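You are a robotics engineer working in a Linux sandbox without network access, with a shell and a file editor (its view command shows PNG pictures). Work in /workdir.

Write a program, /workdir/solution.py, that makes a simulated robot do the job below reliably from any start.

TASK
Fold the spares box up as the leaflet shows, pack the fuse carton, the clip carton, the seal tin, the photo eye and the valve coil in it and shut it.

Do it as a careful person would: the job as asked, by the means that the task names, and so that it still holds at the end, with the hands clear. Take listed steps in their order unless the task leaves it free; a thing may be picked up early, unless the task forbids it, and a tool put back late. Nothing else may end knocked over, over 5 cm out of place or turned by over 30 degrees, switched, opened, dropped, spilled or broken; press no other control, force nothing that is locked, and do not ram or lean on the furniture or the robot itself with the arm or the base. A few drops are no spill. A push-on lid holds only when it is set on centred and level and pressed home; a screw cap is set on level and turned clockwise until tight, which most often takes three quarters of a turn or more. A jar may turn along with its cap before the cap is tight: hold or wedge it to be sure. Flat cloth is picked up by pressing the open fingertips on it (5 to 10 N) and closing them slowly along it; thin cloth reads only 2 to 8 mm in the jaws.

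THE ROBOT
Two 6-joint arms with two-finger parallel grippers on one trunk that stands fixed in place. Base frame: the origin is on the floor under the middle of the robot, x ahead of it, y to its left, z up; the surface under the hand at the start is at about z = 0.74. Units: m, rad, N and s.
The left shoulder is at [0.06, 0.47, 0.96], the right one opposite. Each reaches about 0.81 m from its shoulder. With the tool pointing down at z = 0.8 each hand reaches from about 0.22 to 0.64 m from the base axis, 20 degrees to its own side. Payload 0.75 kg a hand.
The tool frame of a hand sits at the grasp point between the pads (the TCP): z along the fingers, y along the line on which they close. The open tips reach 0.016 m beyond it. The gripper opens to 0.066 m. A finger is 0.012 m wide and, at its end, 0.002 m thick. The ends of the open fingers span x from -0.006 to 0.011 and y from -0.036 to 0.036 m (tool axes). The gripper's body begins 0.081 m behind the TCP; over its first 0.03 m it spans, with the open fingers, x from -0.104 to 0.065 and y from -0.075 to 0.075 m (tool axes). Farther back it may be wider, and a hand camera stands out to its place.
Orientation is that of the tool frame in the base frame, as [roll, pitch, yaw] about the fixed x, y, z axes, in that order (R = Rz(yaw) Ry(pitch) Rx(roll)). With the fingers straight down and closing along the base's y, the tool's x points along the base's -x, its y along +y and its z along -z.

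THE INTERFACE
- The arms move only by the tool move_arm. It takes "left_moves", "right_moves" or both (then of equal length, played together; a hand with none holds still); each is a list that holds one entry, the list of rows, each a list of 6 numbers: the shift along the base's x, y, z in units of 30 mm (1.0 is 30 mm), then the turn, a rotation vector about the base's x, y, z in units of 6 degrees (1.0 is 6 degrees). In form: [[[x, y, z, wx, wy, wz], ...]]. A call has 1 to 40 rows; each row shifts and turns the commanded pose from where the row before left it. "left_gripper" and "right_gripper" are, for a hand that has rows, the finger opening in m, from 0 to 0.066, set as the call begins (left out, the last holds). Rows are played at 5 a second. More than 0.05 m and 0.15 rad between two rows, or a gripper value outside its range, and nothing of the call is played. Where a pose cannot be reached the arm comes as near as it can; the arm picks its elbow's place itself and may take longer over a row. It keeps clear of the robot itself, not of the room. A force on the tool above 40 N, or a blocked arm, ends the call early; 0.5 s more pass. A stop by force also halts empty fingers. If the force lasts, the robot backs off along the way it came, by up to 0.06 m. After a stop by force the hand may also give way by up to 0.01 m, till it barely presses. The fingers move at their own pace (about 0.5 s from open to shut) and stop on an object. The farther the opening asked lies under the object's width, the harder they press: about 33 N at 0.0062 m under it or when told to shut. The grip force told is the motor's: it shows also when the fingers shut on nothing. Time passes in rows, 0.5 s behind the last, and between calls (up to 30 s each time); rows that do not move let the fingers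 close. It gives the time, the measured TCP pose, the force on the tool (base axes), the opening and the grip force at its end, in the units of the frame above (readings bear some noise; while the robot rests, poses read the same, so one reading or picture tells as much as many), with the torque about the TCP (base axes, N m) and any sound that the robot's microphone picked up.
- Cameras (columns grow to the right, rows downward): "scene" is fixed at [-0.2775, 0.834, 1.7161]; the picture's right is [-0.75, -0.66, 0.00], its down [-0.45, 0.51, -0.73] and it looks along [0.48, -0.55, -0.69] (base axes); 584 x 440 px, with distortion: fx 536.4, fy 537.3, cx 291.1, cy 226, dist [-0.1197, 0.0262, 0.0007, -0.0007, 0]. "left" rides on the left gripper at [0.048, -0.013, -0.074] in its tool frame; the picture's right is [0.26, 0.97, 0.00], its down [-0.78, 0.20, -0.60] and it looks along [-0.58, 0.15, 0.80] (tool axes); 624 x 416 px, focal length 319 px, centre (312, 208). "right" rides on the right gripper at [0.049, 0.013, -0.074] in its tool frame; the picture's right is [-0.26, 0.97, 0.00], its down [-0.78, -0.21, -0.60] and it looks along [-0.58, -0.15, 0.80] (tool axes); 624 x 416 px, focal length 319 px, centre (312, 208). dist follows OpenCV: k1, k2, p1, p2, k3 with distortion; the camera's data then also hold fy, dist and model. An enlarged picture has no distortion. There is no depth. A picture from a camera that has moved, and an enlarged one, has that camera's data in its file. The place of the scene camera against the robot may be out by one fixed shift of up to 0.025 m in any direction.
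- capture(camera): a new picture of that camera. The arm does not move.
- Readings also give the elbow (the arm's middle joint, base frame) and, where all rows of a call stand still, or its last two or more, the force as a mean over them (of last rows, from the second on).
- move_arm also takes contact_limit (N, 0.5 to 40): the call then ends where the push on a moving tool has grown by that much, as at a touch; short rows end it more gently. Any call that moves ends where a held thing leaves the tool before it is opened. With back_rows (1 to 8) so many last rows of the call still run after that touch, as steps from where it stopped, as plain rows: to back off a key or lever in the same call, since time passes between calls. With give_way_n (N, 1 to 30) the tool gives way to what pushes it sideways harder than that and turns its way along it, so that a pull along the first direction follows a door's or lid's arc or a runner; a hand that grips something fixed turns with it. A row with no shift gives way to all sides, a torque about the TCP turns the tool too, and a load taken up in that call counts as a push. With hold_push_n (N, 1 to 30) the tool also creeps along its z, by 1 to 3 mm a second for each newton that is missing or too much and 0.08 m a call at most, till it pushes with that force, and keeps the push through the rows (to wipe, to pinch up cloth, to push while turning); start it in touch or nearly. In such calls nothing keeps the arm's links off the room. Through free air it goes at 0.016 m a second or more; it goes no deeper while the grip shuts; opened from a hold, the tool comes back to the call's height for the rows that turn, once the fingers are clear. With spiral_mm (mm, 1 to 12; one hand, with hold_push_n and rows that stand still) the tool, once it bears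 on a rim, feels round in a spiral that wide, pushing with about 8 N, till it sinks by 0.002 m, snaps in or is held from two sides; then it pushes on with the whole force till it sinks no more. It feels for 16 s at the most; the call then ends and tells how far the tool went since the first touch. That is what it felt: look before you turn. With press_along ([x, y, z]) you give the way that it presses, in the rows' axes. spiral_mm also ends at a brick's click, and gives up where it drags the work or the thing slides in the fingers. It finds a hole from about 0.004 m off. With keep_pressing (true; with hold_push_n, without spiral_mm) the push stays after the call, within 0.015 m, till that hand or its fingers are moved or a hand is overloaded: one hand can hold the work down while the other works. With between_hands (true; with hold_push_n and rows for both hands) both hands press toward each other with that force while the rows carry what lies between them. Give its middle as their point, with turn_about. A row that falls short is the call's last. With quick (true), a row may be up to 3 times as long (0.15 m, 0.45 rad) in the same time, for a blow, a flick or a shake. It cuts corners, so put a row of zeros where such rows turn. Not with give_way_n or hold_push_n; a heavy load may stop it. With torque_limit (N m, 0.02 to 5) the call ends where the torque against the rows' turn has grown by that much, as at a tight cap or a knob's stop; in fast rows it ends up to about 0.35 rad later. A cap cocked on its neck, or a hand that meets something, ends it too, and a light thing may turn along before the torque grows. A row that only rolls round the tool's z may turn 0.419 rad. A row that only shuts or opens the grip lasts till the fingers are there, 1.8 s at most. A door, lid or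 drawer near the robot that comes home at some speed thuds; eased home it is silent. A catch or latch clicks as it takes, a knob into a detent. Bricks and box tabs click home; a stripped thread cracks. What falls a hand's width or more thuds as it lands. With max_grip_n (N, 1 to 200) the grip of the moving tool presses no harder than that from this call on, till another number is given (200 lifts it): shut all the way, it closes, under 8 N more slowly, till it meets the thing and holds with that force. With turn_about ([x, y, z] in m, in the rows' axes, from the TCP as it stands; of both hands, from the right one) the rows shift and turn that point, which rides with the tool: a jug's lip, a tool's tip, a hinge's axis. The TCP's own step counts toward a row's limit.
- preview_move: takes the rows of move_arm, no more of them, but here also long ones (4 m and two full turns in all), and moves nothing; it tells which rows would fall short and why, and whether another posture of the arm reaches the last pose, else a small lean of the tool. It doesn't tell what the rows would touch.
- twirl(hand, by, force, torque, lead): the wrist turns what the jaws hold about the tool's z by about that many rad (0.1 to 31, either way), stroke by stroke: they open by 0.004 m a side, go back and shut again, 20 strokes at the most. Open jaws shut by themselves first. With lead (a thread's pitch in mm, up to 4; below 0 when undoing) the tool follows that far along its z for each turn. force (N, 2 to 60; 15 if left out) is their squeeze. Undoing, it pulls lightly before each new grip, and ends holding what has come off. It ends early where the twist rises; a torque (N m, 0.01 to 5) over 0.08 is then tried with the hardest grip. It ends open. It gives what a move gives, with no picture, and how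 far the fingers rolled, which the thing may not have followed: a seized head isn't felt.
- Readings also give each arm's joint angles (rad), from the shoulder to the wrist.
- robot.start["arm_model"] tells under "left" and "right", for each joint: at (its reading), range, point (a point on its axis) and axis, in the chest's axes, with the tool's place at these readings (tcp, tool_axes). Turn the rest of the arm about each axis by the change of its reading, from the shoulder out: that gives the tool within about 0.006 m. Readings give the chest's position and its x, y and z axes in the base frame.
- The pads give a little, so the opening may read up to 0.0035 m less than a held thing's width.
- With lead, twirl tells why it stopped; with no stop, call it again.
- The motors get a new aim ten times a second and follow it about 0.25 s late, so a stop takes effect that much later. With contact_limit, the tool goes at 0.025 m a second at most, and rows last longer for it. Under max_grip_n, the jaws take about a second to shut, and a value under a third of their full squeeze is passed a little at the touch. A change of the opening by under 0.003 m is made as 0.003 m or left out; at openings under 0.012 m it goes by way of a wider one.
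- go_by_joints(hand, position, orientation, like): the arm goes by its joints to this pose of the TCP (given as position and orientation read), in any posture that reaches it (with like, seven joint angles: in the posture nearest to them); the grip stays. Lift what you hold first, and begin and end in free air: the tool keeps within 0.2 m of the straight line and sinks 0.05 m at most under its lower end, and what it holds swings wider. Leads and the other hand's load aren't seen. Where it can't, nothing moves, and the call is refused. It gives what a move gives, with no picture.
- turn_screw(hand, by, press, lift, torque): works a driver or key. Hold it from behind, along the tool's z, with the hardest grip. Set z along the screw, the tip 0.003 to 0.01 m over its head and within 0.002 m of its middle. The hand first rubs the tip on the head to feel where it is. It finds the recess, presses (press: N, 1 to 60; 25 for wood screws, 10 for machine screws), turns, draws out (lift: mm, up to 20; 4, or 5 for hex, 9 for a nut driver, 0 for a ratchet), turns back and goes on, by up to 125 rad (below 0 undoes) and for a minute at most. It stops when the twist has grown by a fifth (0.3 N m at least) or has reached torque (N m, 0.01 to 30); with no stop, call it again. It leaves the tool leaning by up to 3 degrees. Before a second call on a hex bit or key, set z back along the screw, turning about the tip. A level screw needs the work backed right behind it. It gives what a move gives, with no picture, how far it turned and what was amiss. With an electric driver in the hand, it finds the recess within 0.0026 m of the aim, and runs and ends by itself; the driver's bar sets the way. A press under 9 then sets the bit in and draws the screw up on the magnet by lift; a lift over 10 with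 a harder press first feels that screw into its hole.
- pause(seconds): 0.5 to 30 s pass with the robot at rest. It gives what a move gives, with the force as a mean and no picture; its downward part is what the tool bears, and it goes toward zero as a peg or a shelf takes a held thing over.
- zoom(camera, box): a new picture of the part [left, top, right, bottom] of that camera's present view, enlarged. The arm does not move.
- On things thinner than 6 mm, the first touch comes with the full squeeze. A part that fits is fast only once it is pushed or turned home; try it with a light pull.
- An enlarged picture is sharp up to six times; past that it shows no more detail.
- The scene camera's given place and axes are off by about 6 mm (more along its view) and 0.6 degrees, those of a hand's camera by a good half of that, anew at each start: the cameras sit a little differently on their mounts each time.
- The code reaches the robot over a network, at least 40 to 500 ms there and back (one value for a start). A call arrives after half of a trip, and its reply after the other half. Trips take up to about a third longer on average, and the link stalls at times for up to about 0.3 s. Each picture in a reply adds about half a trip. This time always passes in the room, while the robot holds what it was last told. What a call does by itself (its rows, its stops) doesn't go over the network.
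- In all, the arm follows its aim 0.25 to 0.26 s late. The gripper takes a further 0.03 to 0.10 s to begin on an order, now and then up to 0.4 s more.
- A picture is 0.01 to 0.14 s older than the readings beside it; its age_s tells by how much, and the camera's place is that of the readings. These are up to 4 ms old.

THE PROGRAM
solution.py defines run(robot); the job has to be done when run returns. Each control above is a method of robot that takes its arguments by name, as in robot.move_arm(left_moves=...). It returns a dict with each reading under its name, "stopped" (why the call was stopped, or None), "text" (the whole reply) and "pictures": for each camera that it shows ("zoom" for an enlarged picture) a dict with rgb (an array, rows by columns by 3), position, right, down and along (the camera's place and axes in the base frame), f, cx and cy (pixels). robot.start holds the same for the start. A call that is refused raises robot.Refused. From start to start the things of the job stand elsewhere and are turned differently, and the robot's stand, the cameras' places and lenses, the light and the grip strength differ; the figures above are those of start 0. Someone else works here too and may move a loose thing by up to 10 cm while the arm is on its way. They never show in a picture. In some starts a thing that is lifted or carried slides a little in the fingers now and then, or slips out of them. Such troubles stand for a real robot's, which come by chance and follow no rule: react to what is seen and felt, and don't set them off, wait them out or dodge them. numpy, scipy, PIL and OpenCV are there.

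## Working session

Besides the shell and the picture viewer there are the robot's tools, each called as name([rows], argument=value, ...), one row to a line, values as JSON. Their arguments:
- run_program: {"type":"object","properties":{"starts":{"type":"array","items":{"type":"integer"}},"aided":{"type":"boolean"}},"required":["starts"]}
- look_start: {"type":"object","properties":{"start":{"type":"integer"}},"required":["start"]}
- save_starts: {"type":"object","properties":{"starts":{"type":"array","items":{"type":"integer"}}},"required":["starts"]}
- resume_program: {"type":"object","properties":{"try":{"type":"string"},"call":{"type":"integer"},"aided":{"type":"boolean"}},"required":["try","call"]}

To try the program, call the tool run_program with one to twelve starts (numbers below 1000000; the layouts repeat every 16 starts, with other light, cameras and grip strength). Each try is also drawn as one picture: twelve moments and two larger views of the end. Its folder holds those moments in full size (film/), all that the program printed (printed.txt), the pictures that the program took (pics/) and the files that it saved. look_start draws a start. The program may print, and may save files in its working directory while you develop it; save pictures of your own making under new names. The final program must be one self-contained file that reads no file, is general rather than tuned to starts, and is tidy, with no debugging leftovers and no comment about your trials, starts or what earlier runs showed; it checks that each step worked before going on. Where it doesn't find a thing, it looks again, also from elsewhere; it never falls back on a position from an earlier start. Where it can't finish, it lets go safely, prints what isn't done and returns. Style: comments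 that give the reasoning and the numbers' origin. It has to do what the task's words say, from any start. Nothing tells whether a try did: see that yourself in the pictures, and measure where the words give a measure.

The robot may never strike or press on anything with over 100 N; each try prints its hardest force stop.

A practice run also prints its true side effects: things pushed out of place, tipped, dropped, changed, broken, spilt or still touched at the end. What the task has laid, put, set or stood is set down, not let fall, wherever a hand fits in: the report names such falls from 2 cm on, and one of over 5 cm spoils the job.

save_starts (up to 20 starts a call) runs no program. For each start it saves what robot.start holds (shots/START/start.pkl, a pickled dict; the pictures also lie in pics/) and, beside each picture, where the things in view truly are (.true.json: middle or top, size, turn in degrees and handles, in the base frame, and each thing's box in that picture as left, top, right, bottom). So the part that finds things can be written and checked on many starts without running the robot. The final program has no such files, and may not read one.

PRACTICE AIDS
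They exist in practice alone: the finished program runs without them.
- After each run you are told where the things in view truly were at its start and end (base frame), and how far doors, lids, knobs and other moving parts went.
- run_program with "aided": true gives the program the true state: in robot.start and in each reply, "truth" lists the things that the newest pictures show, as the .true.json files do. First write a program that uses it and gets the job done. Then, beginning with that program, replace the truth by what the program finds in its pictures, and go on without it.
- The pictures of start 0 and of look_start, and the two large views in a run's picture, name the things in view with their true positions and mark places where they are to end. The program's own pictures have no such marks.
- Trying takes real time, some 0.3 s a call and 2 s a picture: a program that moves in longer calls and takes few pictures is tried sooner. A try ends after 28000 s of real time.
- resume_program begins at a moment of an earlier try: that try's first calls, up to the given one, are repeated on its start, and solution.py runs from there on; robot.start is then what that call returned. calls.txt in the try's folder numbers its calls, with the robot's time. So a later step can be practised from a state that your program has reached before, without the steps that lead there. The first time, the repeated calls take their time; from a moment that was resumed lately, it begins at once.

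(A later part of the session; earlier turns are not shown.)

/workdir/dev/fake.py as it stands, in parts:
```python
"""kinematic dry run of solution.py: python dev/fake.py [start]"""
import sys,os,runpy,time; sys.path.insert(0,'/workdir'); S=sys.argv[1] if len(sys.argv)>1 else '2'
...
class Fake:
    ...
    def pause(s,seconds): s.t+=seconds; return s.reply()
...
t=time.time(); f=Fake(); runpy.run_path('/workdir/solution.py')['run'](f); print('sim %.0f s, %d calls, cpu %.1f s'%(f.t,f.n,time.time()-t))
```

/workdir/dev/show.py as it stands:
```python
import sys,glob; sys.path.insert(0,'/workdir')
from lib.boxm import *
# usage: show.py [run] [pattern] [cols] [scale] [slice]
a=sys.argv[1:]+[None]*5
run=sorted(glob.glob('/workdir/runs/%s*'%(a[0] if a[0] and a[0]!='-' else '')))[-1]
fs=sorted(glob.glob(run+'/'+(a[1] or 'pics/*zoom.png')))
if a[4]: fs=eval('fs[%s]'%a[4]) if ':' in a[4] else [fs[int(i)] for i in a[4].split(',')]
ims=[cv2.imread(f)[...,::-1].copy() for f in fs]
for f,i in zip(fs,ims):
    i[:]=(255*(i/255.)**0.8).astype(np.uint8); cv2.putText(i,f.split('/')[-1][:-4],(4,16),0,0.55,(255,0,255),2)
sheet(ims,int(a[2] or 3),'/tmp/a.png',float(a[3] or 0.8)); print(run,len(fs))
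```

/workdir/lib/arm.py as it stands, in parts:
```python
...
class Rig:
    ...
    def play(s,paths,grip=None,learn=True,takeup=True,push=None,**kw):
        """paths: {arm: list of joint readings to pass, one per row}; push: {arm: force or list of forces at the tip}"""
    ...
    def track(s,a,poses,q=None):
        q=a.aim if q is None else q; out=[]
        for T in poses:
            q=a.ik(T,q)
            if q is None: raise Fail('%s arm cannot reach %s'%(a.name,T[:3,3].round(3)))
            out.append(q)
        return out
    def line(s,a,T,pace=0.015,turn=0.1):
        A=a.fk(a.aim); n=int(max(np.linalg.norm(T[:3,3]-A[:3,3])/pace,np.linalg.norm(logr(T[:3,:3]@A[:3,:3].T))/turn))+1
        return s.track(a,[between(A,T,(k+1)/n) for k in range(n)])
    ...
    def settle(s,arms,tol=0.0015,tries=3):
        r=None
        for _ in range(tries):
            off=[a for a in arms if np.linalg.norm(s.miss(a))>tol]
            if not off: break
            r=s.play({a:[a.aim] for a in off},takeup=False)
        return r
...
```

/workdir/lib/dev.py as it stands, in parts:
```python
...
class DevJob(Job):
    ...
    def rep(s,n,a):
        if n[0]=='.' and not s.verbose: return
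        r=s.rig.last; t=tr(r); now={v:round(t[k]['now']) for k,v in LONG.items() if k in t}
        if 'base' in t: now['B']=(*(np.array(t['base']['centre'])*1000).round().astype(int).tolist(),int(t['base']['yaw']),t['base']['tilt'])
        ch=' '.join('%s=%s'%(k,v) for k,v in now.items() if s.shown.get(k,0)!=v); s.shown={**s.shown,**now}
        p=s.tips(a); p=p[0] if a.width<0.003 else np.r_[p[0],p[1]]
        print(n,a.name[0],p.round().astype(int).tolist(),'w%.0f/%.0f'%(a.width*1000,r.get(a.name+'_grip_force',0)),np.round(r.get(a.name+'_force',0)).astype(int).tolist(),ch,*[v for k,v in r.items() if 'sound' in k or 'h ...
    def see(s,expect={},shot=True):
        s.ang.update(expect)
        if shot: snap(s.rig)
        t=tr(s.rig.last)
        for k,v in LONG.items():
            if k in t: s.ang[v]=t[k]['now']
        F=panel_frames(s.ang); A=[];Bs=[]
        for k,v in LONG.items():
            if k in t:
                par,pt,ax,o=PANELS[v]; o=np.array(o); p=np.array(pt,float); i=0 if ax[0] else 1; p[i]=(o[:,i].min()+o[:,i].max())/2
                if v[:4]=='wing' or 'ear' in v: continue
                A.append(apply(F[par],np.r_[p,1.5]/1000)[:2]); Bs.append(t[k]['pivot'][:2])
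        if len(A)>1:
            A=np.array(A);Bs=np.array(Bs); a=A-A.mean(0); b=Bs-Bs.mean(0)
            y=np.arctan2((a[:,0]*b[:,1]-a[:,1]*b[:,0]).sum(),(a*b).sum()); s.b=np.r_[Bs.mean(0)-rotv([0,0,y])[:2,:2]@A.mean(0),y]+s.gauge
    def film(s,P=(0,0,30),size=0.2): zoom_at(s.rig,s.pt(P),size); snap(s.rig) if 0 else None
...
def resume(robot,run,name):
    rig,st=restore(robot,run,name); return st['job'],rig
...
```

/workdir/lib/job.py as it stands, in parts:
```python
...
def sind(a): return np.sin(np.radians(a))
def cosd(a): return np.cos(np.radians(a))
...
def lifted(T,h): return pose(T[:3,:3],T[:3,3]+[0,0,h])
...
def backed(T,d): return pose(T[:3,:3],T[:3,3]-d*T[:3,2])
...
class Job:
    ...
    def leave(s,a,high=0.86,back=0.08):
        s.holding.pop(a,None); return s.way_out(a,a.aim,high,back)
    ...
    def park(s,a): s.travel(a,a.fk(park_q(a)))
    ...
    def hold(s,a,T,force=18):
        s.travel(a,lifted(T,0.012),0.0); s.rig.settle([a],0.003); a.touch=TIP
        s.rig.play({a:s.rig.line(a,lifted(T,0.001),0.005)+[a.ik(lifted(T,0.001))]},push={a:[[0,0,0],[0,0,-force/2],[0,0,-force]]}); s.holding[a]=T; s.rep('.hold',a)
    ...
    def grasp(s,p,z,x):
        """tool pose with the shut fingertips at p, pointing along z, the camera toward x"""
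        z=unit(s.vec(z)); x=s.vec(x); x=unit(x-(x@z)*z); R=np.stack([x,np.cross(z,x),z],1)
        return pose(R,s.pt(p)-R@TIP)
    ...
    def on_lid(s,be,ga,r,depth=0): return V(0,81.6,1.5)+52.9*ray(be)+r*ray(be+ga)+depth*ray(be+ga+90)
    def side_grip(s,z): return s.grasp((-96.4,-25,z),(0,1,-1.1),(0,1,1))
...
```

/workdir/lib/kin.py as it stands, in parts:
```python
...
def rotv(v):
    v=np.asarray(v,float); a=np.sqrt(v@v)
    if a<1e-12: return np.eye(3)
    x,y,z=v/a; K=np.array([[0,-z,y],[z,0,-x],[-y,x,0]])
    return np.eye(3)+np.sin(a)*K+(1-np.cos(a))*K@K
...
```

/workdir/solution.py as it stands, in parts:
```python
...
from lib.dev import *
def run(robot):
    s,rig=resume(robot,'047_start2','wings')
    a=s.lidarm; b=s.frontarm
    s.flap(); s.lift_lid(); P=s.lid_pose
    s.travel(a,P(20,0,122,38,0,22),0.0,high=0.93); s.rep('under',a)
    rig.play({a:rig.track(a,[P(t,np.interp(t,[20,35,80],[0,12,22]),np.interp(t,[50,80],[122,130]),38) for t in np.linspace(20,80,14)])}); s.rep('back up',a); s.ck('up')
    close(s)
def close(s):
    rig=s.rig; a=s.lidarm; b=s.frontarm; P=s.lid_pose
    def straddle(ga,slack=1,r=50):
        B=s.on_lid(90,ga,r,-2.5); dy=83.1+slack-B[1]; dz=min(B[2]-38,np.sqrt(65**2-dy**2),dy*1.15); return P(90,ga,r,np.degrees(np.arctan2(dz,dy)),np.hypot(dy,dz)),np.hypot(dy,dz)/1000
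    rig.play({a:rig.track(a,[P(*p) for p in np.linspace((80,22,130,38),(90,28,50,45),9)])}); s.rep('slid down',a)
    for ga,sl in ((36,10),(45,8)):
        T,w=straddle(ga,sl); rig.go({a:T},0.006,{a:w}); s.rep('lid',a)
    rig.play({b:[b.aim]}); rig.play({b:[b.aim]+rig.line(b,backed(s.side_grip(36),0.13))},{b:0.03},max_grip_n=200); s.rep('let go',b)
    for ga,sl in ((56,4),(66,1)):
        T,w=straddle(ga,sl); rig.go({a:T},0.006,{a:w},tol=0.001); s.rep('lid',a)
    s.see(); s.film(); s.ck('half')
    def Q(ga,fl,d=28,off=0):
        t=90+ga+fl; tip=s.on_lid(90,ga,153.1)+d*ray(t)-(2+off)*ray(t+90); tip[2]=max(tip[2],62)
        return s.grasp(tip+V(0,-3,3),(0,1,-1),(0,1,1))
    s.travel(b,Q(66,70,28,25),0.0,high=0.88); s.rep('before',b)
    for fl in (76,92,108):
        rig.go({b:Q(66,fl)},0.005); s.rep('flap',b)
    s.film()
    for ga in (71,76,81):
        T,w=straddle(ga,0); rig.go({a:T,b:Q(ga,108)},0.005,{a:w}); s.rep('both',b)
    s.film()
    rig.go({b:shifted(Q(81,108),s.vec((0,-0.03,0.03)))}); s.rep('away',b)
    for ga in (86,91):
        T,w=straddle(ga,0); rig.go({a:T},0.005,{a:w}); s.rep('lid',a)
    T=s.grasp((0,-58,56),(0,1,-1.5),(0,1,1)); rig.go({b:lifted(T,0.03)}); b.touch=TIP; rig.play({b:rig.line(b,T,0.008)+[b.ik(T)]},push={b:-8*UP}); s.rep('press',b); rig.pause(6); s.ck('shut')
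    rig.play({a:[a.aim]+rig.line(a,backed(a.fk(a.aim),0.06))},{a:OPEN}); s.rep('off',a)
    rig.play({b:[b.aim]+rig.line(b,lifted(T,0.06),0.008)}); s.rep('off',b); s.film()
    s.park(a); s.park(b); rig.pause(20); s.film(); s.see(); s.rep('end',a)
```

View /tmp/b.png

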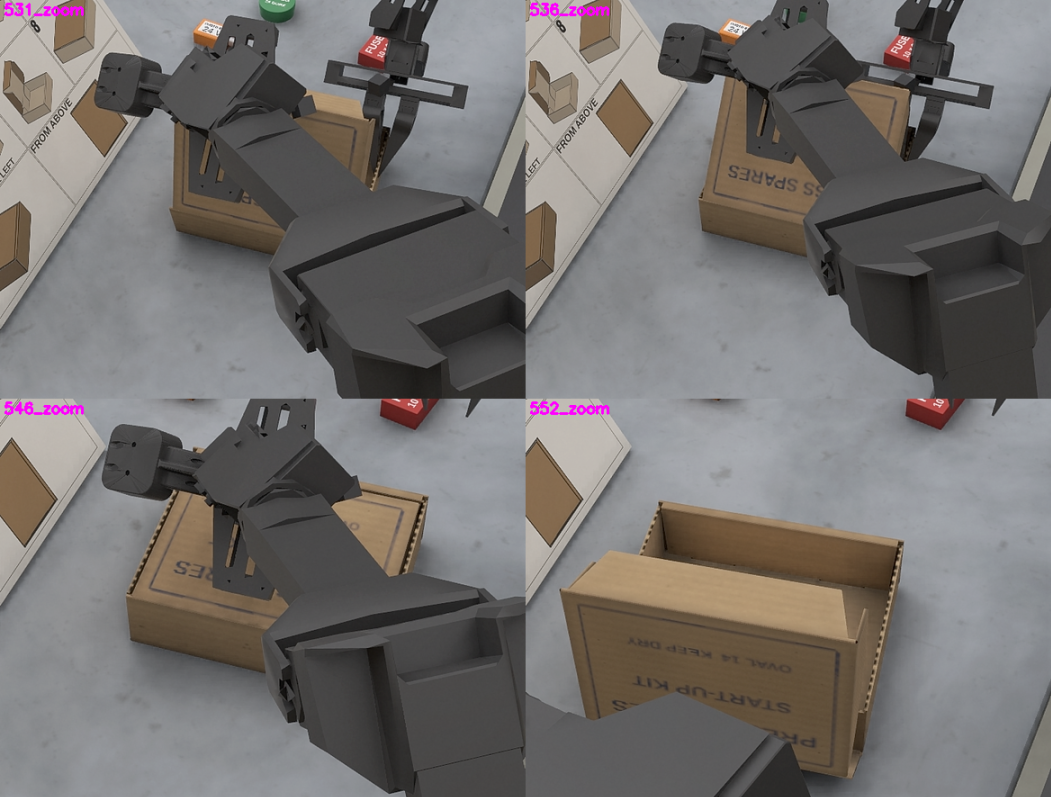

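```bash
cd /workdir; python - <<'E'
src=open('solution.py').read()
a=src.index('def run'); b=src.index("    s.see(); s.film(); s.ck('half')")
new='''def run(robot):
    s,rig=resume(robot,'053_start2','up')
    close(s)
def close(s):
    rig=s.rig; a=s.lidarm; b=s.frontarm; P=s.lid_pose
    def straddle(ga,slack=1,r=50):
        B=s.on_lid(90,ga,r,-2.5); dy=83.1+slack-B[1]; dz=min(B[2]-38,np.sqrt(65**2-dy**2),dy*1.15); return P(90,ga,r,np.degrees(np.arctan2(dz,dy)),np.hypot(dy,dz)),np.hypot(dy,dz)/1000
    rig.play({a:rig.track(a,[P(*p) for p in np.linspace((80,22,130,38),(90,45,130,38),9)])}); s.rep('lid',a)
    rig.play({b:[b.aim]}); rig.play({b:[b.aim]+rig.line(b,backed(s.side_grip(36),0.13))},{b:0.03},max_grip_n=200); s.rep('let go',b)
    rig.play({a:rig.track(a,[P(90,g,130,38) for g in np.linspace(45,68,7)])}); s.rep('lid',a); s.see(); s.ck('low')
    rig.play({a:rig.track(a,[P(90,68,r,38) for r in np.linspace(130,50,9)])}); s.rep('slid',a); s.see()
    T,w=straddle(68,2); rig.play({a:rig.line(a,T,0.012)},{a:w}); s.rep('straddle',a); rig.settle([a],0.001); s.rep('straddle',a)
'''
src=src[:a]+new+src[b:]
src=src.replace('Q(66,70,28,25)','Q(68,70,28,25)').replace('Q(66,fl)','Q(68,fl)').replace("for ga in (71,76,81)","for ga in (73,77,81)")
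src=src.replace("s.park(a); s.park(b); rig.pause(20)","rig.play({a:s.leave(a,0.98),b:s.leave(b,0.98)}); s.park(a); s.park(b); rig.pause(20)")
open('solution.py','w').write(src)
E
python dev/fake.py 2 | grep -E '!!|Err|sim|Fail'
```

```text
sim 72 s, 35 calls, cpu 0.3 s
```

resume_program(try="053_start2", call=452, aided=true)

```text
start 2: the program crashed; ended at 900 s after 21 calls; force stops 0; side effects: kit carton lid is still touched; picture: runs/054_start2/film.png
truly, at the start (base frame, m): spares box middle [0.397, -0.009, 0.741], turned 2.0 degrees; fuse carton middle [0.383, -0.287, 0.75], turned -97.0 degrees; spares box inside top [0.397, -0.008, 0.743], turned 2.0 degrees; clip carton middle [0.562, 0.375, 0.75], turned 79.0 degrees; seal tin middle [0.538, -0.311, 0.749], turned -177.0 degrees; photo eye middle [0.584, -0.224, 0.75], turned 178.0 degrees; valve coil middle [0.451, 0.382, 0.751], turned 46.0 degrees; spares box left front ear middle [0.279, -0.122, 0.741], turned to -0.0 degrees (shut 90.0, open 0.0); spares box wall top middle [0.403, -0.147, 0.741], turned to -0.0 degrees (shut 90.0, open 0.0); spares box front wall middle [0.402, -0.117, 0.741], turned to -0.0 degrees (shut 90.0, open 0.0); spares box inner wall middle [0.404, -0.177, 0.741], turned to -0.0 degrees (shut 90.0, open 0.0); spares box left back ear middle [0.27, 0.093, 0.741], turned to 0.0 degrees (shut 90.0, open 0.0); spares box left side middle [0.274, -0.014, 0.741], turned to 0.0 degrees (shut 90.0, open 0.0); spares box back wall middle [0.393, 0.099, 0.741], turned to -0.0 degrees (shut 90.0, open 0.0); spares box left lid wing middle [0.276, 0.2, 0.741], turned to 0.0 degrees (shut 90.0, open 0.0); spares box lid middle [0.388, 0.202,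 0.741], turned to 0.0 degrees (shut 90.0, open 0.0)
truly, at the end (base frame, m): spares box middle [0.437, -0.211, 0.742], turned -10.0 degrees; fuse carton middle [0.378, -0.314, 0.75], turned -100.0 degrees; spares box inside top [0.437, -0.21, 0.743], turned -10.0 degrees; clip carton middle [0.562, 0.375, 0.75], turned 79.0 degrees; seal tin middle [0.542, -0.316, 0.749], turned -172.0 degrees; photo eye middle [0.584, -0.224, 0.75], turned 178.0 degrees; valve coil middle [0.453, 0.384, 0.751], turned 43.0 degrees; spares box lid middle [0.458, -0.094, 0.862], turned to 27.9 degrees (shut 90.0, open 0.0); spares box back wall middle [0.454, -0.116, 0.764], turned to 56.2 degrees (shut 90.0, open 0.0); spares box wall top middle [0.423, -0.289, 0.795], turned to 80.8 degrees (shut 90.0, open 0.0); spares box inner wall middle [0.424, -0.285, 0.77], turned to 98.4 degrees (shut 90.0, open 0.0); spares box left side middle [0.342, -0.194, 0.768], turned to 90.2 degrees (shut 90.0, open 0.0); spares box front wall middle [0.422, -0.292, 0.768], turned to 89.5 degrees (shut 90.0, open 0.0); spares box left back ear middle [0.385, -0.122, 0.768], turned to 89.9 degrees (shut 90.0, open 0.0); spares box right back ear middle [0.517, -0.146, 0.768], turned to 89.9 degrees (shut 90.0, open 0.0); spares box left lid wing middle [0.364, -0.098, 0.867], turned to 90.4 degrees (shut 90.0, open 0.0)
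truly, parts that move: spares box left front ear turns from 90 (shut) to 0 (open) degrees: -0 at the start, -0 to -0 on the way, -0 at the end; spares box wall top turns from 90 (shut) to 0 (open) degrees: -0 at the start, -0 to 80.8 on the way, 80.8 at the end; spares box front wall turns from 90 (shut) to 0 (open) degrees: -0 at the start, -0 to 89.5 on the way, 89.5 at the end; spares box inner wall turns from 90 (shut) to 0 (open) degrees: -0 at the start, -0 to 99.2 on the way, 98.4 at the end; spares box left back ear turns from 90 (shut) to 0 (open) degrees: 0 at the start, 0 to 90.2 on the way, 89.9 at the end; spares box left side turns from 90 (shut) to 0 (open) degrees: 0 at the start, 0 to 90.5 on the way, 90.2 at the end; spares box back wall turns from 90 (shut) to 0 (open) degrees: -0 at the start, -0.1 to 90.5 on the way, 56.2 at the end; spares box left lid wing turns from 90 (shut) to 0 (open) degrees: 0 at the start, 0 to 97.6 on the way, 90.4 at the end
lid l [3, -8, 145] w0/24 [-5, 8, 1] back=90 lid=45 flap=64 B=(401, -6, 741, 9, 0)
let go r [-84, -112, 128, -114, -112, 129] w30/0 [4, 3, -4] top=81 inner=98 back=89 lid=34 B=(407, -41, 741, 13, 0)
lid l [4, -38, 110] w0/24 [-4, 4, 3] back=90 lid=52 flap=62 B=(414, -57, 741, 9, 0)
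CKPT 054_start2 low call 457 t None
slid l [0, 37, 75] w0/24 [6, -6, 0] lid=50 flap=77 B=(427, -88, 741, -9, 0)
straddle l [-1, 77, 42, -2, 29, 80] w62/1 [-7, 8, 6] lid=49 flap=80 B=(442, -117, 741, -11, 0)
straddle l [0, 85, 39, 0, 37, 76] w61/0 [-3, 4, 0] back=89 lid=42 B=(443, -121, 741, -10, 0)
CKPT 054_start2 half call 465 t None
before r [0, -107, 106] w0/26 [-3, -2, 3] back=57 lid=29 B=(437, -172, 742, -7, 0)
flap r [0, -86, 88] w0/26 [-4, -2, 3] B=(437, -172, 741, -7, 0)
flap r [1, -79, 85] w0/26 [-3, -2, 2] B=(437, -172, 742, -7, 0)
flap r [-1, -71, 83] w0/26 [-3, -2, 2] 
both r [1, -74, 70] w0/26 [0, -1, 2] back=56 lid=28 B=(438, -209, 741, -10, 0)
both r [-1, -73, 62] w0/26 [0, 0, 3] B=(437, -211, 742, -10, 0)
Traceback (most recent call last):
  File "solution.py", line 5, in run
    close(s)
    ~~~~~^^^
  File "solution.py", line 24, in close
    T,w=straddle(ga,0); rig.go({a:T,b:Q(ga,108)},0.005,{a:w}); s.rep('both',b)
                        ~~~~~~^^^^^^^^^^^^^^^^^^^^^^^^^^^^^^^
  File "/workdir/lib/arm.py", line 116, in go
    r=s.play({a:s.line(a,T,pace) for a,T in goals.items()},grip,learn,**kw)
                ~~~~~~^^^^^^^^^^
  File "/workdir/lib/arm.py", line 114, in line
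    return s.track(a,[between(A,T,(k+1)/n) for k in range(n)])
           ~~~~~~~^^^^^^^^^^^^^^^^^^^^^^^^^^^^^^^^^^^^^^^^^^^^
  File "/workdir/lib/arm.py", line 109, in track
    if q is None: raise Fail('%s arm cannot reach %s'%(a.name,T[:3,3].round(3)))
                  ^^^^^^^^^^^^^^^^^^^^^^^^^^^^^^^^^^^^^^^^^^^^^^^^^^^^^^^^^^^^^^
lib.arm.Fail: left arm cannot reach [ 0.458 -0.055  0.805]
```

```bash
cd /workdir
cat > solution.py <<'E'
import sys; sys.path.insert(0,'/workdir')
from lib.dev import *
def run(robot):
    s,rig=resume(robot,'053_start2','up')
    close(s)
def close(s):
    rig=s.rig; a=s.lidarm; b=s.frontarm; P=s.lid_pose
    rig.play({a:rig.track(a,[P(*p) for p in np.linspace((80,22,130,38),(90,26,130,38),4)])}); s.rep('lid',a); rig.pause(4)
    rig.play({a:rig.track(a,[P(*p) for p in np.linspace((90,26,130,38),(42,10,130,38),12)])}); s.rep('eased',a)
    rig.play({b:[b.aim]}); rig.play({b:[b.aim]+rig.line(b,backed(s.side_grip(36),0.06))},{b:0.03},max_grip_n=200); s.see(); s.rep('let go',b)
    def H(h,tilt=30): return s.grasp((0,-78+5*cosd(tilt),56+5*sind(tilt)+h),(0,sind(tilt),-cosd(tilt)),(0,1,1))
    rig.go({b:H(15)},grip={b:0.0},tol=0.001); s.see(); rig.go({b:H(6)},tol=0.001); s.rep('above',b); s.ck('above')
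    b.touch=TIP; rig.play({b:rig.line(b,H(0),0.004)+[b.ik(H(0))]*2},push={b:np.outer([0,0.3,0.6,1],-16*UP)}); s.rep('held',b); s.see(); s.film()
    rig.play({a:rig.track(a,[P(*p) for p in np.linspace((42,10,130,38),(90,26,125,38),12)])}); s.rep('up',a)
    g0=26
    for g in (40,52,60,64,68,72,76,80):
        rig.play({a:rig.track(a,[P(90,t,np.interp(t,[26,60],[125,115]),38) for t in np.linspace(g0,g,int((g-g0)/3)+2)[1:]])}); g0=g; s.see(); s.rep('lid',a); s.rep('   ',b)
    s.film(); s.ck('in')
    rig.play({b:[b.aim]*2}); rig.go({b:backed(H(3),0.05)}); s.rep('away',b)
    a.touch=TIP; rig.play({a:rig.track(a,[P(90,t,125,38) for t in np.linspace(80,92,6)])}); s.rep('down',a); rig.pause(6); s.ck('shut')
    rig.play({a:[a.aim]+rig.line(a,lifted(a.fk(a.aim),0.03),0.005)}); s.see(); s.rep('off',a)
    rig.play({a:s.leave(a,0.98),b:s.leave(b,0.98)}); s.park(a); s.park(b); rig.pause(20); s.film(); s.see(); s.rep('end',a)
E
python dev/fake.py 2 | grep -E '!!|Err|sim|Fail'
```

```text
sim 76 s, 42 calls, cpu 0.3 s
```

resume_program(try="053_start2", call=452, aided=true)

```text
start 2: the program ran to its end; ended at 957 s after 47 calls; force stops 0; side effects: none; picture: runs/055_start2/film.png
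truly, at the start (base frame, m): spares box middle [0.397, -0.009, 0.741], turned 2.0 degrees; fuse carton middle [0.383, -0.287, 0.75], turned -97.0 degrees; spares box inside top [0.397, -0.008, 0.743], turned 2.0 degrees; clip carton middle [0.562, 0.375, 0.75], turned 79.0 degrees; seal tin middle [0.538, -0.311, 0.749], turned -177.0 degrees; photo eye middle [0.584, -0.224, 0.75], turned 178.0 degrees; valve coil middle [0.451, 0.382, 0.751], turned 46.0 degrees; spares box left front ear middle [0.279, -0.122, 0.741], turned to -0.0 degrees (shut 90.0, open 0.0); spares box wall top middle [0.403, -0.147, 0.741], turned to -0.0 degrees (shut 90.0, open 0.0); spares box front wall middle [0.402, -0.117, 0.741], turned to -0.0 degrees (shut 90.0, open 0.0); spares box inner wall middle [0.404, -0.177, 0.741], turned to -0.0 degrees (shut 90.0, open 0.0); spares box left back ear middle [0.27, 0.093, 0.741], turned to 0.0 degrees (shut 90.0, open 0.0); spares box left side middle [0.274, -0.014, 0.741], turned to 0.0 degrees (shut 90.0, open 0.0); spares box back wall middle [0.393, 0.099, 0.741], turned to -0.0 degrees (shut 90.0, open 0.0); spares box left lid wing middle [0.276, 0.2, 0.741], turned to 0.0 degrees (shut 90.0, open 0.0); spares box lid middle [0.388, 0.202, 0.741], turned to 0.0 degrees (shut 90.0, open 0.0)
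truly, at the end (base frame, m): spares box middle [0.41, 0.033, 0.741], turned 10.0 degrees; fuse carton middle [0.384, -0.285, 0.75], turned -97.0 degrees; clip carton middle [0.562, 0.375, 0.75], turned 79.0 degrees; seal tin middle [0.538, -0.311, 0.749], turned -177.0 degrees; photo eye middle [0.584, -0.224, 0.75], turned 178.0 degrees; valve coil middle [0.453, 0.384, 0.751], turned 43.0 degrees; spares box lid middle [0.393, 0.131, 0.858], turned to 51.3 degrees (shut 90.0, open 0.0); spares box lid flap middle [0.399, 0.094, 0.937], turned to 64.4 degrees (shut 90.0, open 0.0); spares box left lid wing middle [0.306, 0.094, 0.857], turned to 90.4 degrees (shut 90.0, open 0.0); spares box right lid wing middle [0.486, 0.126, 0.857], turned to 93.4 degrees (shut 90.0, open 0.0); spares box back wall middle [0.393, 0.13, 0.762], turned to 50.8 degrees (shut 90.0, open 0.0); spares box left back ear middle [0.33, 0.099, 0.768], turned to 89.3 degrees (shut 90.0, open 0.0); spares box left front ear middle [0.357, -0.056, 0.768], turned to 89.6 degrees (shut 90.0, open 0.0); spares box wall top middle [0.424, -0.044, 0.795], turned to 81.1 degrees (shut 90.0, open 0.0); spares box front wall middle [0.424, -0.047, 0.768], turned to 89.5 degrees (shut 90.0, open 0.0); spares box inner wall middle [0.423, -0.041, 0.769], turned to 98.0 degrees (shut 90.0, open 0.0)
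truly, parts that move: spares box left front ear turns from 90 (shut) to 0 (open) degrees: -0 at the start, -0 to 89.6 on the way, 89.6 at the end; spares box wall top turns from 90 (shut) to 0 (open) degrees: -0 at the start, -0 to 81.1 on the way, 81.1 at the end; spares box front wall turns from 90 (shut) to 0 (open) degrees: -0 at the start, -0 to 90 on the way, 89.5 at the end; spares box inner wall turns from 90 (shut) to 0 (open) degrees: -0 at the start, -0 to 98.7 on the way, 98 at the end; spares box left back ear turns from 90 (shut) to 0 (open) degrees: 0 at the start, 0 to 90.2 on the way, 89.3 at the end; spares box left side turns from 90 (shut) to 0 (open) degrees: 0 at the start, 0 to 90.2 on the way, 90.1 at the end; spares box back wall turns from 90 (shut) to 0 (open) degrees: -0 at the start, -0 to 50.8 on the way, 50.8 at the end; spares box left lid wing turns from 90 (shut) to 0 (open) degrees: 0 at the start, 0 to 90.4 on the way, 90.4 at the end
lid l [3, 26, 170] w0/24 [-4, 6, 1] lid=28 B=(401, -5, 741, 9, 0)
eased l [-1, 216, 133] w0/24 [0, 0, 2] lid=12 B=(401, -6, 742, 9, 0)
let go r [-86, -53, 73, -116, -53, 74] w30/0 0 top=81 inner=98 lid=11 B=(403, -8, 741, 10, 0)
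above r [1, -78, 62] w0/26 [-6, -4, 1] 
CKPT 055_start2 above call 466 t 892.9
held r [-3, -80, 50] w0/25 [-1, -1, 15] B=(403, -8, 742, 10, 0)
up l [1, 29, 162] w0/23 [-6, 7, 0] lid=31 B=(403, -8, 743, 10, 1)
lid l [2, 55, 148] w0/0 0 lid=43
    r [-4, -32, 49] w0/0 0 
lid l [-2, -31, 128] w0/0 0 lid=57
    r [-4, -51, 49] w0/0 0 
lid l [1, -22, 125] w0/0 0 lid=64 B=(403, -8, 741, 10, 0)
    r [3, -48, 49] w0/0 0 
lid l [-6, -23, 116] w0/0 0 lid=68 wingR=94
    r [-4, -42, 49] w0/0 0 
lid l [-4, -28, 103] w0/0 0 lid=72
    r [-4, -43, 49] w0/0 0 
lid l [-3, -34, 86] w0/0 0 lid=78 wingR=93 flap=77 B=(406, 3, 741, 10, 0)
    r [-16, -58, 36] w0/0 0 
lid l [-3, -36, 85] w0/0 0 lid=79 flap=76 B=(407, 10, 741, 9, 0)
    r [-19, -65, 35] w0/0 0 
lid l [-6, -43, 78] w0/0 0 lid=81 flap=70 B=(410, 19, 741, 10, 0)
    r [-24, -74, 35] w0/0 0 
CKPT 055_start2 in call 487 t None
away r [3, -102, 104] w0/26 [4, 2, -3] flap=69 B=(412, 24, 742, 10, 0)
down l [4, -41, 54] w0/24 [-5, 6, 6] lid=85 flap=42 B=(412, 29, 741, 10, 0)
CKPT 055_start2 shut call 491 t 921.4
off l [-1, -67, 72] w0/0 0 lid=81 flap=62 B=(410, 33, 741, 10, 0)
end l [-17, 380, 222] w0/0 0 bearL=89 back=51 lid=51 flap=64
```

```bash
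cd /workdir; python dev/show.py 055 'pics/*zoom.png' 2 0.9; cat runs/055_start2/printed.txt | head -8
```

```text
/workdir/runs/055_start2 3
lid l [3, 26, 170] w0/24 [-4, 6, 1] lid=28 B=(401, -5, 741, 9, 0)
eased l [-1, 216, 133] w0/24 [0, 0, 2] lid=12 B=(401, -6, 742, 9, 0)
let go r [-86, -53, 73, -116, -53, 74] w30/0 0 top=81 inner=98 lid=11 B=(403, -8, 741, 10, 0)
above r [1, -78, 62] w0/26 [-6, -4, 1] 
CKPT 055_start2 above call 466 t 892.9
held r [-3, -80, 50] w0/25 [-1, -1, 15] B=(403, -8, 742, 10, 0)
up l [1, 29, 162] w0/23 [-6, 7, 0] lid=31 B=(403, -8, 743, 10, 1)
lid l [2, 55, 148] w0/0 0 lid=43
```

View /tmp/a.png

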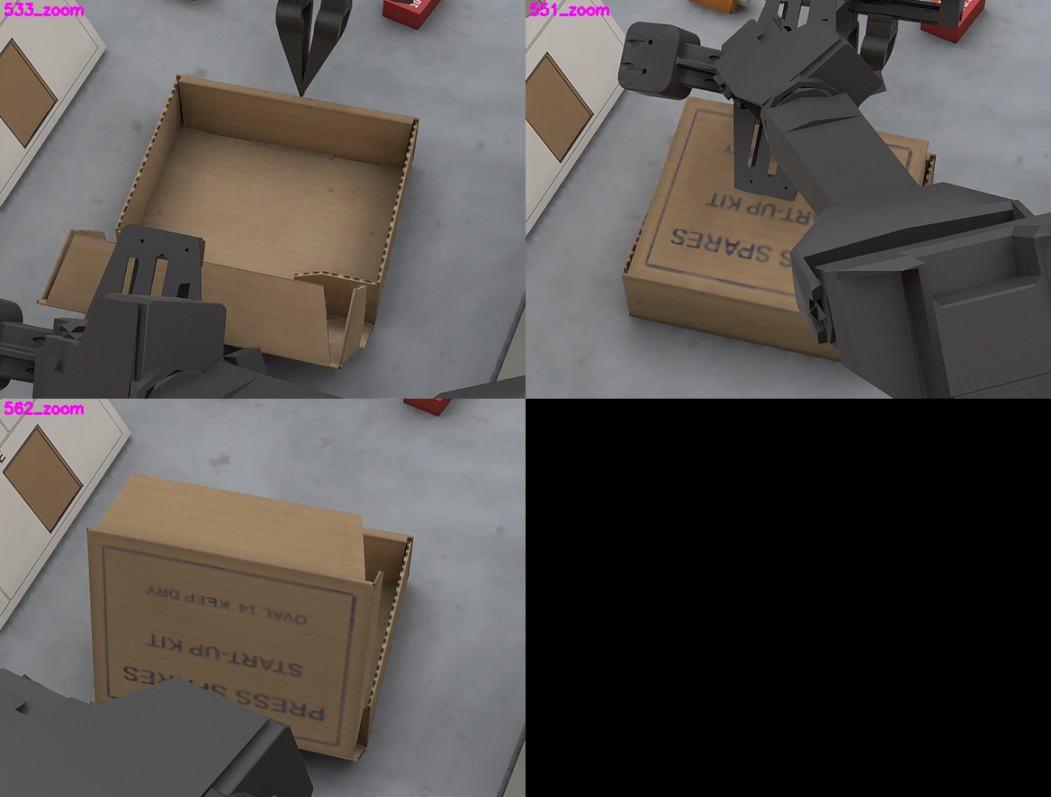

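```bash
cd /workdir; python - <<'E'
src=open('lib/dev.py').read()
src=src.replace("if v[:4]=='wing' or 'ear' in v: continue","if v[:4]=='wing' or 'ear' in v or (par!='base' and any(abs(s.ang[n])>1 for n in ('sideL','sideR'))): continue")
src=src.replace("""        if len(A)>1:
""","""        if 'base' in t and any(abs(s.ang[n])>1 for n in ('sideL','sideR')):
            for d in (-0.04,0.04): A.append((0,d)); Bs.append(np.array(t['base']['centre'][:2])+rotv([0,0,np.radians(t['base']['yaw'])])[:2,:2]@[0,d])
        if len(A)>1:
""")
open('lib/dev.py','w').write(src)
src=open('solution.py').read()
src=src.replace("s.see(); s.rep('lid',a); s.rep('   ',b)","s.rep('lid',a); s.rep('   ',b)")
open('solution.py','w').write(src)
E
python dev/fake.py 2 | grep -E '!!|Err|sim|Fail'
```

```text
sim 76 s, 34 calls, cpu 0.3 s
```

resume_program(try="053_start2", call=452, aided=true)

```text
start 2: the program ran to its end; ended at 960 s after 42 calls; force stops 3, the hardest at 42 N; side effects: none; picture: runs/056_start2/film.png
truly, at the start (base frame, m): spares box middle [0.397, -0.009, 0.741], turned 2.0 degrees; fuse carton middle [0.383, -0.287, 0.75], turned -97.0 degrees; spares box inside top [0.397, -0.008, 0.743], turned 2.0 degrees; clip carton middle [0.562, 0.375, 0.75], turned 79.0 degrees; seal tin middle [0.538, -0.311, 0.749], turned -177.0 degrees; photo eye middle [0.584, -0.224, 0.75], turned 178.0 degrees; valve coil middle [0.451, 0.382, 0.751], turned 46.0 degrees; spares box left front ear middle [0.279, -0.122, 0.741], turned to -0.0 degrees (shut 90.0, open 0.0); spares box wall top middle [0.403, -0.147, 0.741], turned to -0.0 degrees (shut 90.0, open 0.0); spares box front wall middle [0.402, -0.117, 0.741], turned to -0.0 degrees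 (shut 90.0, open 0.0); spares box inner wall middle [0.404, -0.177, 0.741], turned to -0.0 degrees (shut 90.0, open 0.0); spares box left back ear middle [0.27, 0.093, 0.741], turned to 0.0 degrees (shut 90.0, open 0.0); spares box left side middle [0.274, -0.014, 0.741], turned to 0.0 degrees (shut 90.0, open 0.0); spares box back wall middle [0.393, 0.099, 0.741], turned to -0.0 degrees (shut 90.0, open 0.0); spares box left lid wing middle [0.276, 0.2, 0.741], turned to 0.0 degrees (shut 90.0, open 0.0); spares box lid middle [0.388, 0.202, 0.741], turned to 0.0 degrees (shut 90.0, open 0.0)
truly, at the end (base frame, m): spares box middle [0.406, -0.021, 0.741], turned 9.0 degrees; fuse carton middle [0.384, -0.285, 0.75], turned -97.0 degrees; clip carton middle [0.562, 0.375, 0.75], turned 79.0 degrees; seal tin middle [0.538, -0.311, 0.749], turned -177.0 degrees; photo eye middle [0.584, -0.224, 0.75], turned 178.0 degrees; valve coil middle [0.453, 0.384, 0.751], turned 43.0 degrees; spares box lid flap middle [0.38, 0.134, 0.945], turned to -6.1 degrees (shut 90.0, open 0.0); spares box lid middle [0.383, 0.115, 0.849], turned to 43.1 degrees (shut 90.0, open 0.0); spares box right lid wing middle [0.475, 0.111, 0.856], turned to 94.6 degrees (shut 90.0, open 0.0); spares box left lid wing middle [0.296, 0.08, 0.856], turned to 90.4 degrees (shut 90.0, open 0.0); spares box left front ear middle [0.352, -0.109, 0.768], turned to 89.6 degrees (shut 90.0, open 0.0); spares box wall top middle [0.419, -0.098, 0.794], turned to 94.0 degrees (shut 90.0, open 0.0); spares box front wall middle [0.419, -0.101, 0.768], turned to 89.5 degrees (shut 90.0, open 0.0); spares box inner wall middle [0.418, -0.094, 0.768], turned to 85.2 degrees (shut 90.0, open 0.0); spares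 box back wall middle [0.389, 0.081, 0.758], turned to 36.9 degrees (shut 90.0, open 0.0); spares box right front ear middle [0.485, -0.087, 0.768], turned to 89.6 degrees (shut 90.0, open 0.0)
truly, parts that move: spares box left front ear turns from 90 (shut) to 0 (open) degrees: -0 at the start, -0 to 90.1 on the way, 89.6 at the end; spares box wall top turns from 90 (shut) to 0 (open) degrees: -0 at the start, -0 to 94.9 on the way, 94 at the end; spares box front wall turns from 90 (shut) to 0 (open) degrees: -0 at the start, -0 to 90.5 on the way, 89.5 at the end; spares box inner wall turns from 90 (shut) to 0 (open) degrees: -0 at the start, -0 to 98.7 on the way, 85.2 at the end; spares box left back ear turns from 90 (shut) to 0 (open) degrees: 0 at the start, 0 to 90.2 on the way, 90.1 at the end; spares box left side turns from 90 (shut) to 0 (open) degrees: 0 at the start, 0 to 90.2 on the way, 90.1 at the end; spares box back wall turns from 90 (shut) to 0 (open) degrees: -0 at the start, -0 to 90.4 on the way, 36.9 at the end; spares box left lid wing turns from 90 (shut) to 0 (open) degrees: 0 at the start, 0 to 90.4 on the way, 90.4 at the end
lid l [3, 26, 170] w0/24 [-4, 6, 1] lid=28 B=(401, -5, 741, 9, 0)
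eased l [-1, 216, 133] w0/24 [0, 0, 2] lid=12 B=(401, -6, 742, 9, 0)
let go r [-90, -63, 73, -120, -62, 73] w30/0 0 top=81 inner=98 lid=11 B=(404, -7, 741, 10, 0)
above r [0, -78, 62] w0/26 [-4, -4, 0] 
CKPT 056_start2 above call 466 t 892.9
held r [-1, -78, 57] w0/25 [0, -1, 18] 
up l [0, 30, 162] w0/23 [-5, 6, 0] lid=26 B=(404, -7, 742, 10, 0)
lid l [1, 6, 148] w0/24 [-6, 6, 2] lid=40
    r [-1, -78, 57] w0/25 [1, 0, 20] 
lid l [1, -10, 130] w0/24 [-4, 5, 3] lid=51 B=(404, -7, 741, 10, 0)
    r [-1, -78, 57] w0/26 [0, 0, 21] 
lid l [0, -16, 114] w0/24 [-5, 5, 4] lid=59
    r [-1, -78, 57] w0/26 [0, -1, 20] 
lid l [2, -20, 116] w0/24 [-12, 17, 13] top=82 inner=97 flap=80 B=(406, -9, 743, 10, 1)
    r [1, -81, 57] w0/26 [0, -3, 19] 
lid l [7, -25, 114] w0/24 [-13, 21, 21] front=89 top=86 inner=93 B=(412, -14, 742, 9, 0)
    r [4, -86, 56] w0/26 [2, -4, 20] 
STOPPED stopped in row 3 (left hand): the force on the tool passed its limit at 41 N (the readings are from after the stop); the commanded pose is now the measured one
lid l [9, -29, 114] w0/0 [2, -2, 1] front=90 top=90 inner=89 lid=60 flap=82 B=(415, -17, 741, 9, 0)
    r [6, -88, 56] w0/26 [2, -4, 22] 
STOPPED stopped in row 3 (left hand): the force on the tool passed its limit at 42 N (the readings are from after the stop); the commanded pose is now the measured one
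lid l [9, -31, 113] w0/0 [1, -1, 2] top=92 inner=87 flap=83 B=(416, -18, 741, 9, 0)
    r [6, -89, 55] w0/26 [3, -4, 23] 
STOPPED stopped in row 3 (left hand): the force on the tool passed its limit at 42 N (the readings are from after the stop); the commanded pose is now the measured one
lid l [10, -34, 114] w0/0 [3, -3, 2] top=94 inner=85 lid=61 B=(418, -20, 741, 9, 0)
    r [9, -92, 56] w0/26 [4, -5, 20] 
CKPT 056_start2 in call 482 t 913.0
away r [-5, -107, 90] w0/26 [7, 1, -8] back=90 lid=58 flap=71 B=(420, -23, 741, 8, 0)
down l [-8, -44, 56] w0/0 [-5, 9, 15] front=89 lid=91 flap=-41 B=(403, -17, 741, 9, 0)
CKPT 056_start2 shut call 486 t 924.3
off l [-4, -32, 62] w0/0 0 front=90 flap=-8 B=(402, -15, 741, 9, 0)
end l [-1, 441, 231] w0/0 0 back=37 lid=43 flap=-6 B=(406, -21, 741, 9, 0)
```

```bash
cd /workdir
cat > solution.py <<'E'
import sys; sys.path.insert(0,'/workdir')
from lib.dev import *
def run(robot):
    s,rig=resume(robot,'056_start2','above')
    a=s.lidarm; b=s.frontarm; P=s.lid_pose; F={b:-16*UP}
    def H(h,tilt): return s.grasp((0,-77+5*cosd(tilt),56+5*sind(tilt)+h),(0,sind(tilt),-cosd(tilt)),(0,1,1))
    rig.go({b:H(6,45)},tol=0.001); s.rep('above',b)
    b.touch=TIP; rig.play({b:rig.line(b,H(0,45),0.004)+[b.ik(H(0,45))]*2},push={b:np.outer([0,0.3,0.6,1],-16*UP)}); s.rep('held',b)
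    rig.play({a:rig.track(a,[P(*p) for p in np.linspace((42,10,130,38),(90,26,125,38),12)])}); s.rep('up',a)
    def lid(g0,g): return rig.track(a,[P(90,t,np.interp(t,[26,60],[125,110]),38) for t in np.linspace(g0,g,int(abs(g-g0)/3)+2)[1:]])
    rig.play({a:lid(26,65)}); s.rep('lid',a); s.rep('   ',b); s.ck('low'); g0=65
    for tilt,g in ((38,64.5),(32,64),(26,63.5),(20,64),(20,68),(20,72),(24,76),(28,80)):
        rig.play({a:lid(g0,g),b:rig.line(b,H(0,tilt),0.004,0.05)},push=F); g0=g; s.rep('lid',a); s.rep('   ',b)
    s.film(); s.ck('in')
    rig.play({b:[b.aim]*2}); rig.go({b:backed(H(3,40),0.05)}); s.rep('away',b)
    a.touch=TIP; rig.play({a:rig.track(a,[P(90,t,110,38) for t in np.linspace(80,92,6)])}); s.rep('down',a); rig.pause(6); s.ck('shut')
    rig.play({a:[a.aim]+rig.line(a,lifted(a.fk(a.aim),0.03),0.005)}); s.see(); s.rep('off',a)
    rig.play({a:s.leave(a,0.98),b:s.leave(b,0.98)}); s.park(a); s.park(b); rig.pause(20); s.film(); s.see(); s.rep('end',a)
E
python dev/fake.py 2 | grep -E '!!|Err|sim|Fail'
```

```text
sim 65 s, 25 calls, cpu 0.3 s
```

resume_program(try="056_start2", call=466, aided=true)

```text
start 2: the program ran to its end; ended at 961 s after 27 calls; force stops 0; side effects: none; picture: runs/057_start2/film.png
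truly, at the start (base frame, m): spares box middle [0.397, -0.009, 0.741], turned 2.0 degrees; fuse carton middle [0.383, -0.287, 0.75], turned -97.0 degrees; spares box inside top [0.397, -0.008, 0.743], turned 2.0 degrees; clip carton middle [0.562, 0.375, 0.75], turned 79.0 degrees; seal tin middle [0.538, -0.311, 0.749], turned -177.0 degrees; photo eye middle [0.584, -0.224, 0.75], turned 178.0 degrees; valve coil middle [0.451, 0.382, 0.751], turned 46.0 degrees; spares box left front ear middle [0.279, -0.122, 0.741], turned to -0.0 degrees (shut 90.0, open 0.0); spares box wall top middle [0.403, -0.147, 0.741], turned to -0.0 degrees (shut 90.0, open 0.0); spares box front wall middle [0.402, -0.117, 0.741], turned to -0.0 degrees (shut 90.0, open 0.0); spares box inner wall middle [0.404, -0.177, 0.741], turned to -0.0 degrees (shut 90.0, open 0.0); spares box left back ear middle [0.27, 0.093, 0.741], turned to 0.0 degrees (shut 90.0, open 0.0); spares box left side middle [0.274, -0.014, 0.741], turned to 0.0 degrees (shut 90.0, open 0.0); spares box back wall middle [0.393, 0.099, 0.741], turned to -0.0 degrees (shut 90.0, open 0.0); spares box left lid wing middle [0.276, 0.2, 0.741], turned to 0.0 degrees (shut 90.0, open 0.0); spares box lid middle [0.388, 0.202, 0.741], turned to 0.0 degrees (shut 90.0, open 0.0)
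truly, at the end (base frame, m): spares box middle [0.406, -0.017, 0.741], turned 9.0 degrees; fuse carton middle [0.384, -0.285, 0.75], turned -97.0 degrees; clip carton middle [0.562, 0.375, 0.75], turned 79.0 degrees; seal tin middle [0.538, -0.311, 0.749], turned -177.0 degrees; photo eye middle [0.584, -0.224, 0.75], turned 178.0 degrees; spares box lid flap middle [0.385, 0.119, 0.944], turned to 38.4 degrees (shut 90.0, open 0.0); spares box lid middle [0.385, 0.118, 0.849], turned to 43.7 degrees (shut 90.0, open 0.0); spares box left lid wing middle [0.298, 0.084, 0.856], turned to 90.4 degrees (shut 90.0, open 0.0); spares box right lid wing middle [0.478, 0.112, 0.856], turned to 95.0 degrees (shut 90.0, open 0.0); spares box left front ear middle [0.351, -0.104, 0.768], turned to 89.6 degrees (shut 90.0, open 0.0); spares box wall top middle [0.418, -0.094, 0.795], turned to 81.9 degrees (shut 90.0, open 0.0); spares box back wall middle [0.39, 0.085, 0.758], turned to 37.2 degrees (shut 90.0, open 0.0); spares box front wall middle [0.418, -0.098, 0.768], turned to 89.5 degrees (shut 90.0, open 0.0); spares box inner wall middle [0.417, -0.091, 0.769], turned to 97.2 degrees (shut 90.0, open 0.0); spares box left back ear middle [0.328, 0.051, 0.768], turned to 89.3 degrees (shut 90.0, open 0.0); spares box right front ear middle [0.484, -0.084, 0.768], turned to 89.6 degrees (shut 90.0, open 0.0)
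truly, parts that move: spares box left front ear turns from 90 (shut) to 0 (open) degrees: -0 at the start, -0 to 90.7 on the way, 89.6 at the end; spares box wall top turns from 90 (shut) to 0 (open) degrees: -0 at the start, -0 to 81.9 on the way, 81.9 at the end; spares box front wall turns from 90 (shut) to 0 (open) degrees: -0 at the start, -0 to 90.5 on the way, 89.5 at the end; spares box inner wall turns from 90 (shut) to 0 (open) degrees: -0 at the start, -0 to 98.7 on the way, 97.2 at the end; spares box left back ear turns from 90 (shut) to 0 (open) degrees: 0 at the start, 0 to 90.2 on the way, 89.3 at the end; spares box left side turns from 90 (shut) to 0 (open) degrees: 0 at the start, 0 to 90.2 on the way, 90 at the end; spares box back wall turns from 90 (shut) to 0 (open) degrees: -0 at the start, -0 to 90.8 on the way, 37.2 at the end; spares box left lid wing turns from 90 (shut) to 0 (open) degrees: 0 at the start, 0 to 90.4 on the way, 90.4 at the end
above r [0, -77, 62] w0/26 [-5, -3, 2] 
held r [0, -78, 57] w0/25 [0, 0, 19] B=(404, -7, 742, 10, 0)
up l [0, 30, 161] w0/24 [-6, 6, 1] lid=26
lid l [2, -17, 104] w0/24 [-6, 7, 4] back=90 lid=64 B=(404, -7, 741, 10, 0)
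    r [0, -78, 57] w0/26 [0, -1, 19] 
CKPT 057_start2 low call 472 t 904.1
lid l [2, -16, 106] w0/24 [3, -2, 2] lid=63 flap=84 B=(404, -7, 742, 10, 0)
    r [0, -78, 56] w0/25 [1, 0, 11] 
lid l [2, -16, 106] w0/24 [0, 0, 6] flap=88 B=(404, -7, 741, 10, 0)
    r [0, -79, 57] w0/26 [1, 1, 10] 
lid l [1, -14, 103] w0/24 [-1, 2, 3] back=89 lid=65 flap=89 B=(404, -8, 741, 10, 0)
    r [-2, -82, 56] w0/26 [-4, -6, 22] 
lid l [0, -15, 103] w0/24 [3, 0, 0] back=90 lid=64 flap=94
    r [-2, -82, 56] w0/25 [-4, -6, 22] 
lid l [0, -19, 99] w0/24 [-4, 7, 4] lid=67 flap=97 B=(404, -8, 742, 10, 0)
    r [-2, -82, 56] w0/26 [-5, -7, 22] 
lid l [0, -23, 90] w0/23 [-4, 6, 4] fearL=91 lid=72 flap=91 B=(404, -8, 741, 10, 0)
    r [2, -89, 52] w0/26 [-1, -6, 19] 
lid l [1, -25, 90] w0/24 [-7, 12, 12] flap=89 B=(404, -8, 743, 10, 1)
    r [3, -92, 52] w0/26 [6, 0, 11] 
lid l [2, -29, 90] w0/24 [-11, 16, 19] fearL=90 top=82 back=91 flap=90 B=(407, -12, 741, 9, 0)
    r [3, -95, 50] w0/25 [6, -3, 9] 
CKPT 057_start2 in call 481 t 914.4
away r [-6, -97, 98] w0/26 [6, 4, -4] flap=88 B=(409, -14, 741, 9, 0)
down l [0, -34, 61] w0/23 [-5, 8, 19] lid=88 flap=10 B=(407, -16, 741, 9, 0)
CKPT 057_start2 shut call 485 t 925.9
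off l [-1, -21, 62] w0/0 0 inner=97 back=88 lid=90 flap=22 B=(403, -12, 741, 9, 0)
end l [-14, 426, 222] w0/0 0 bearL=89 back=37 lid=44 flap=38 B=(406, -17, 741, 9, 0)
```

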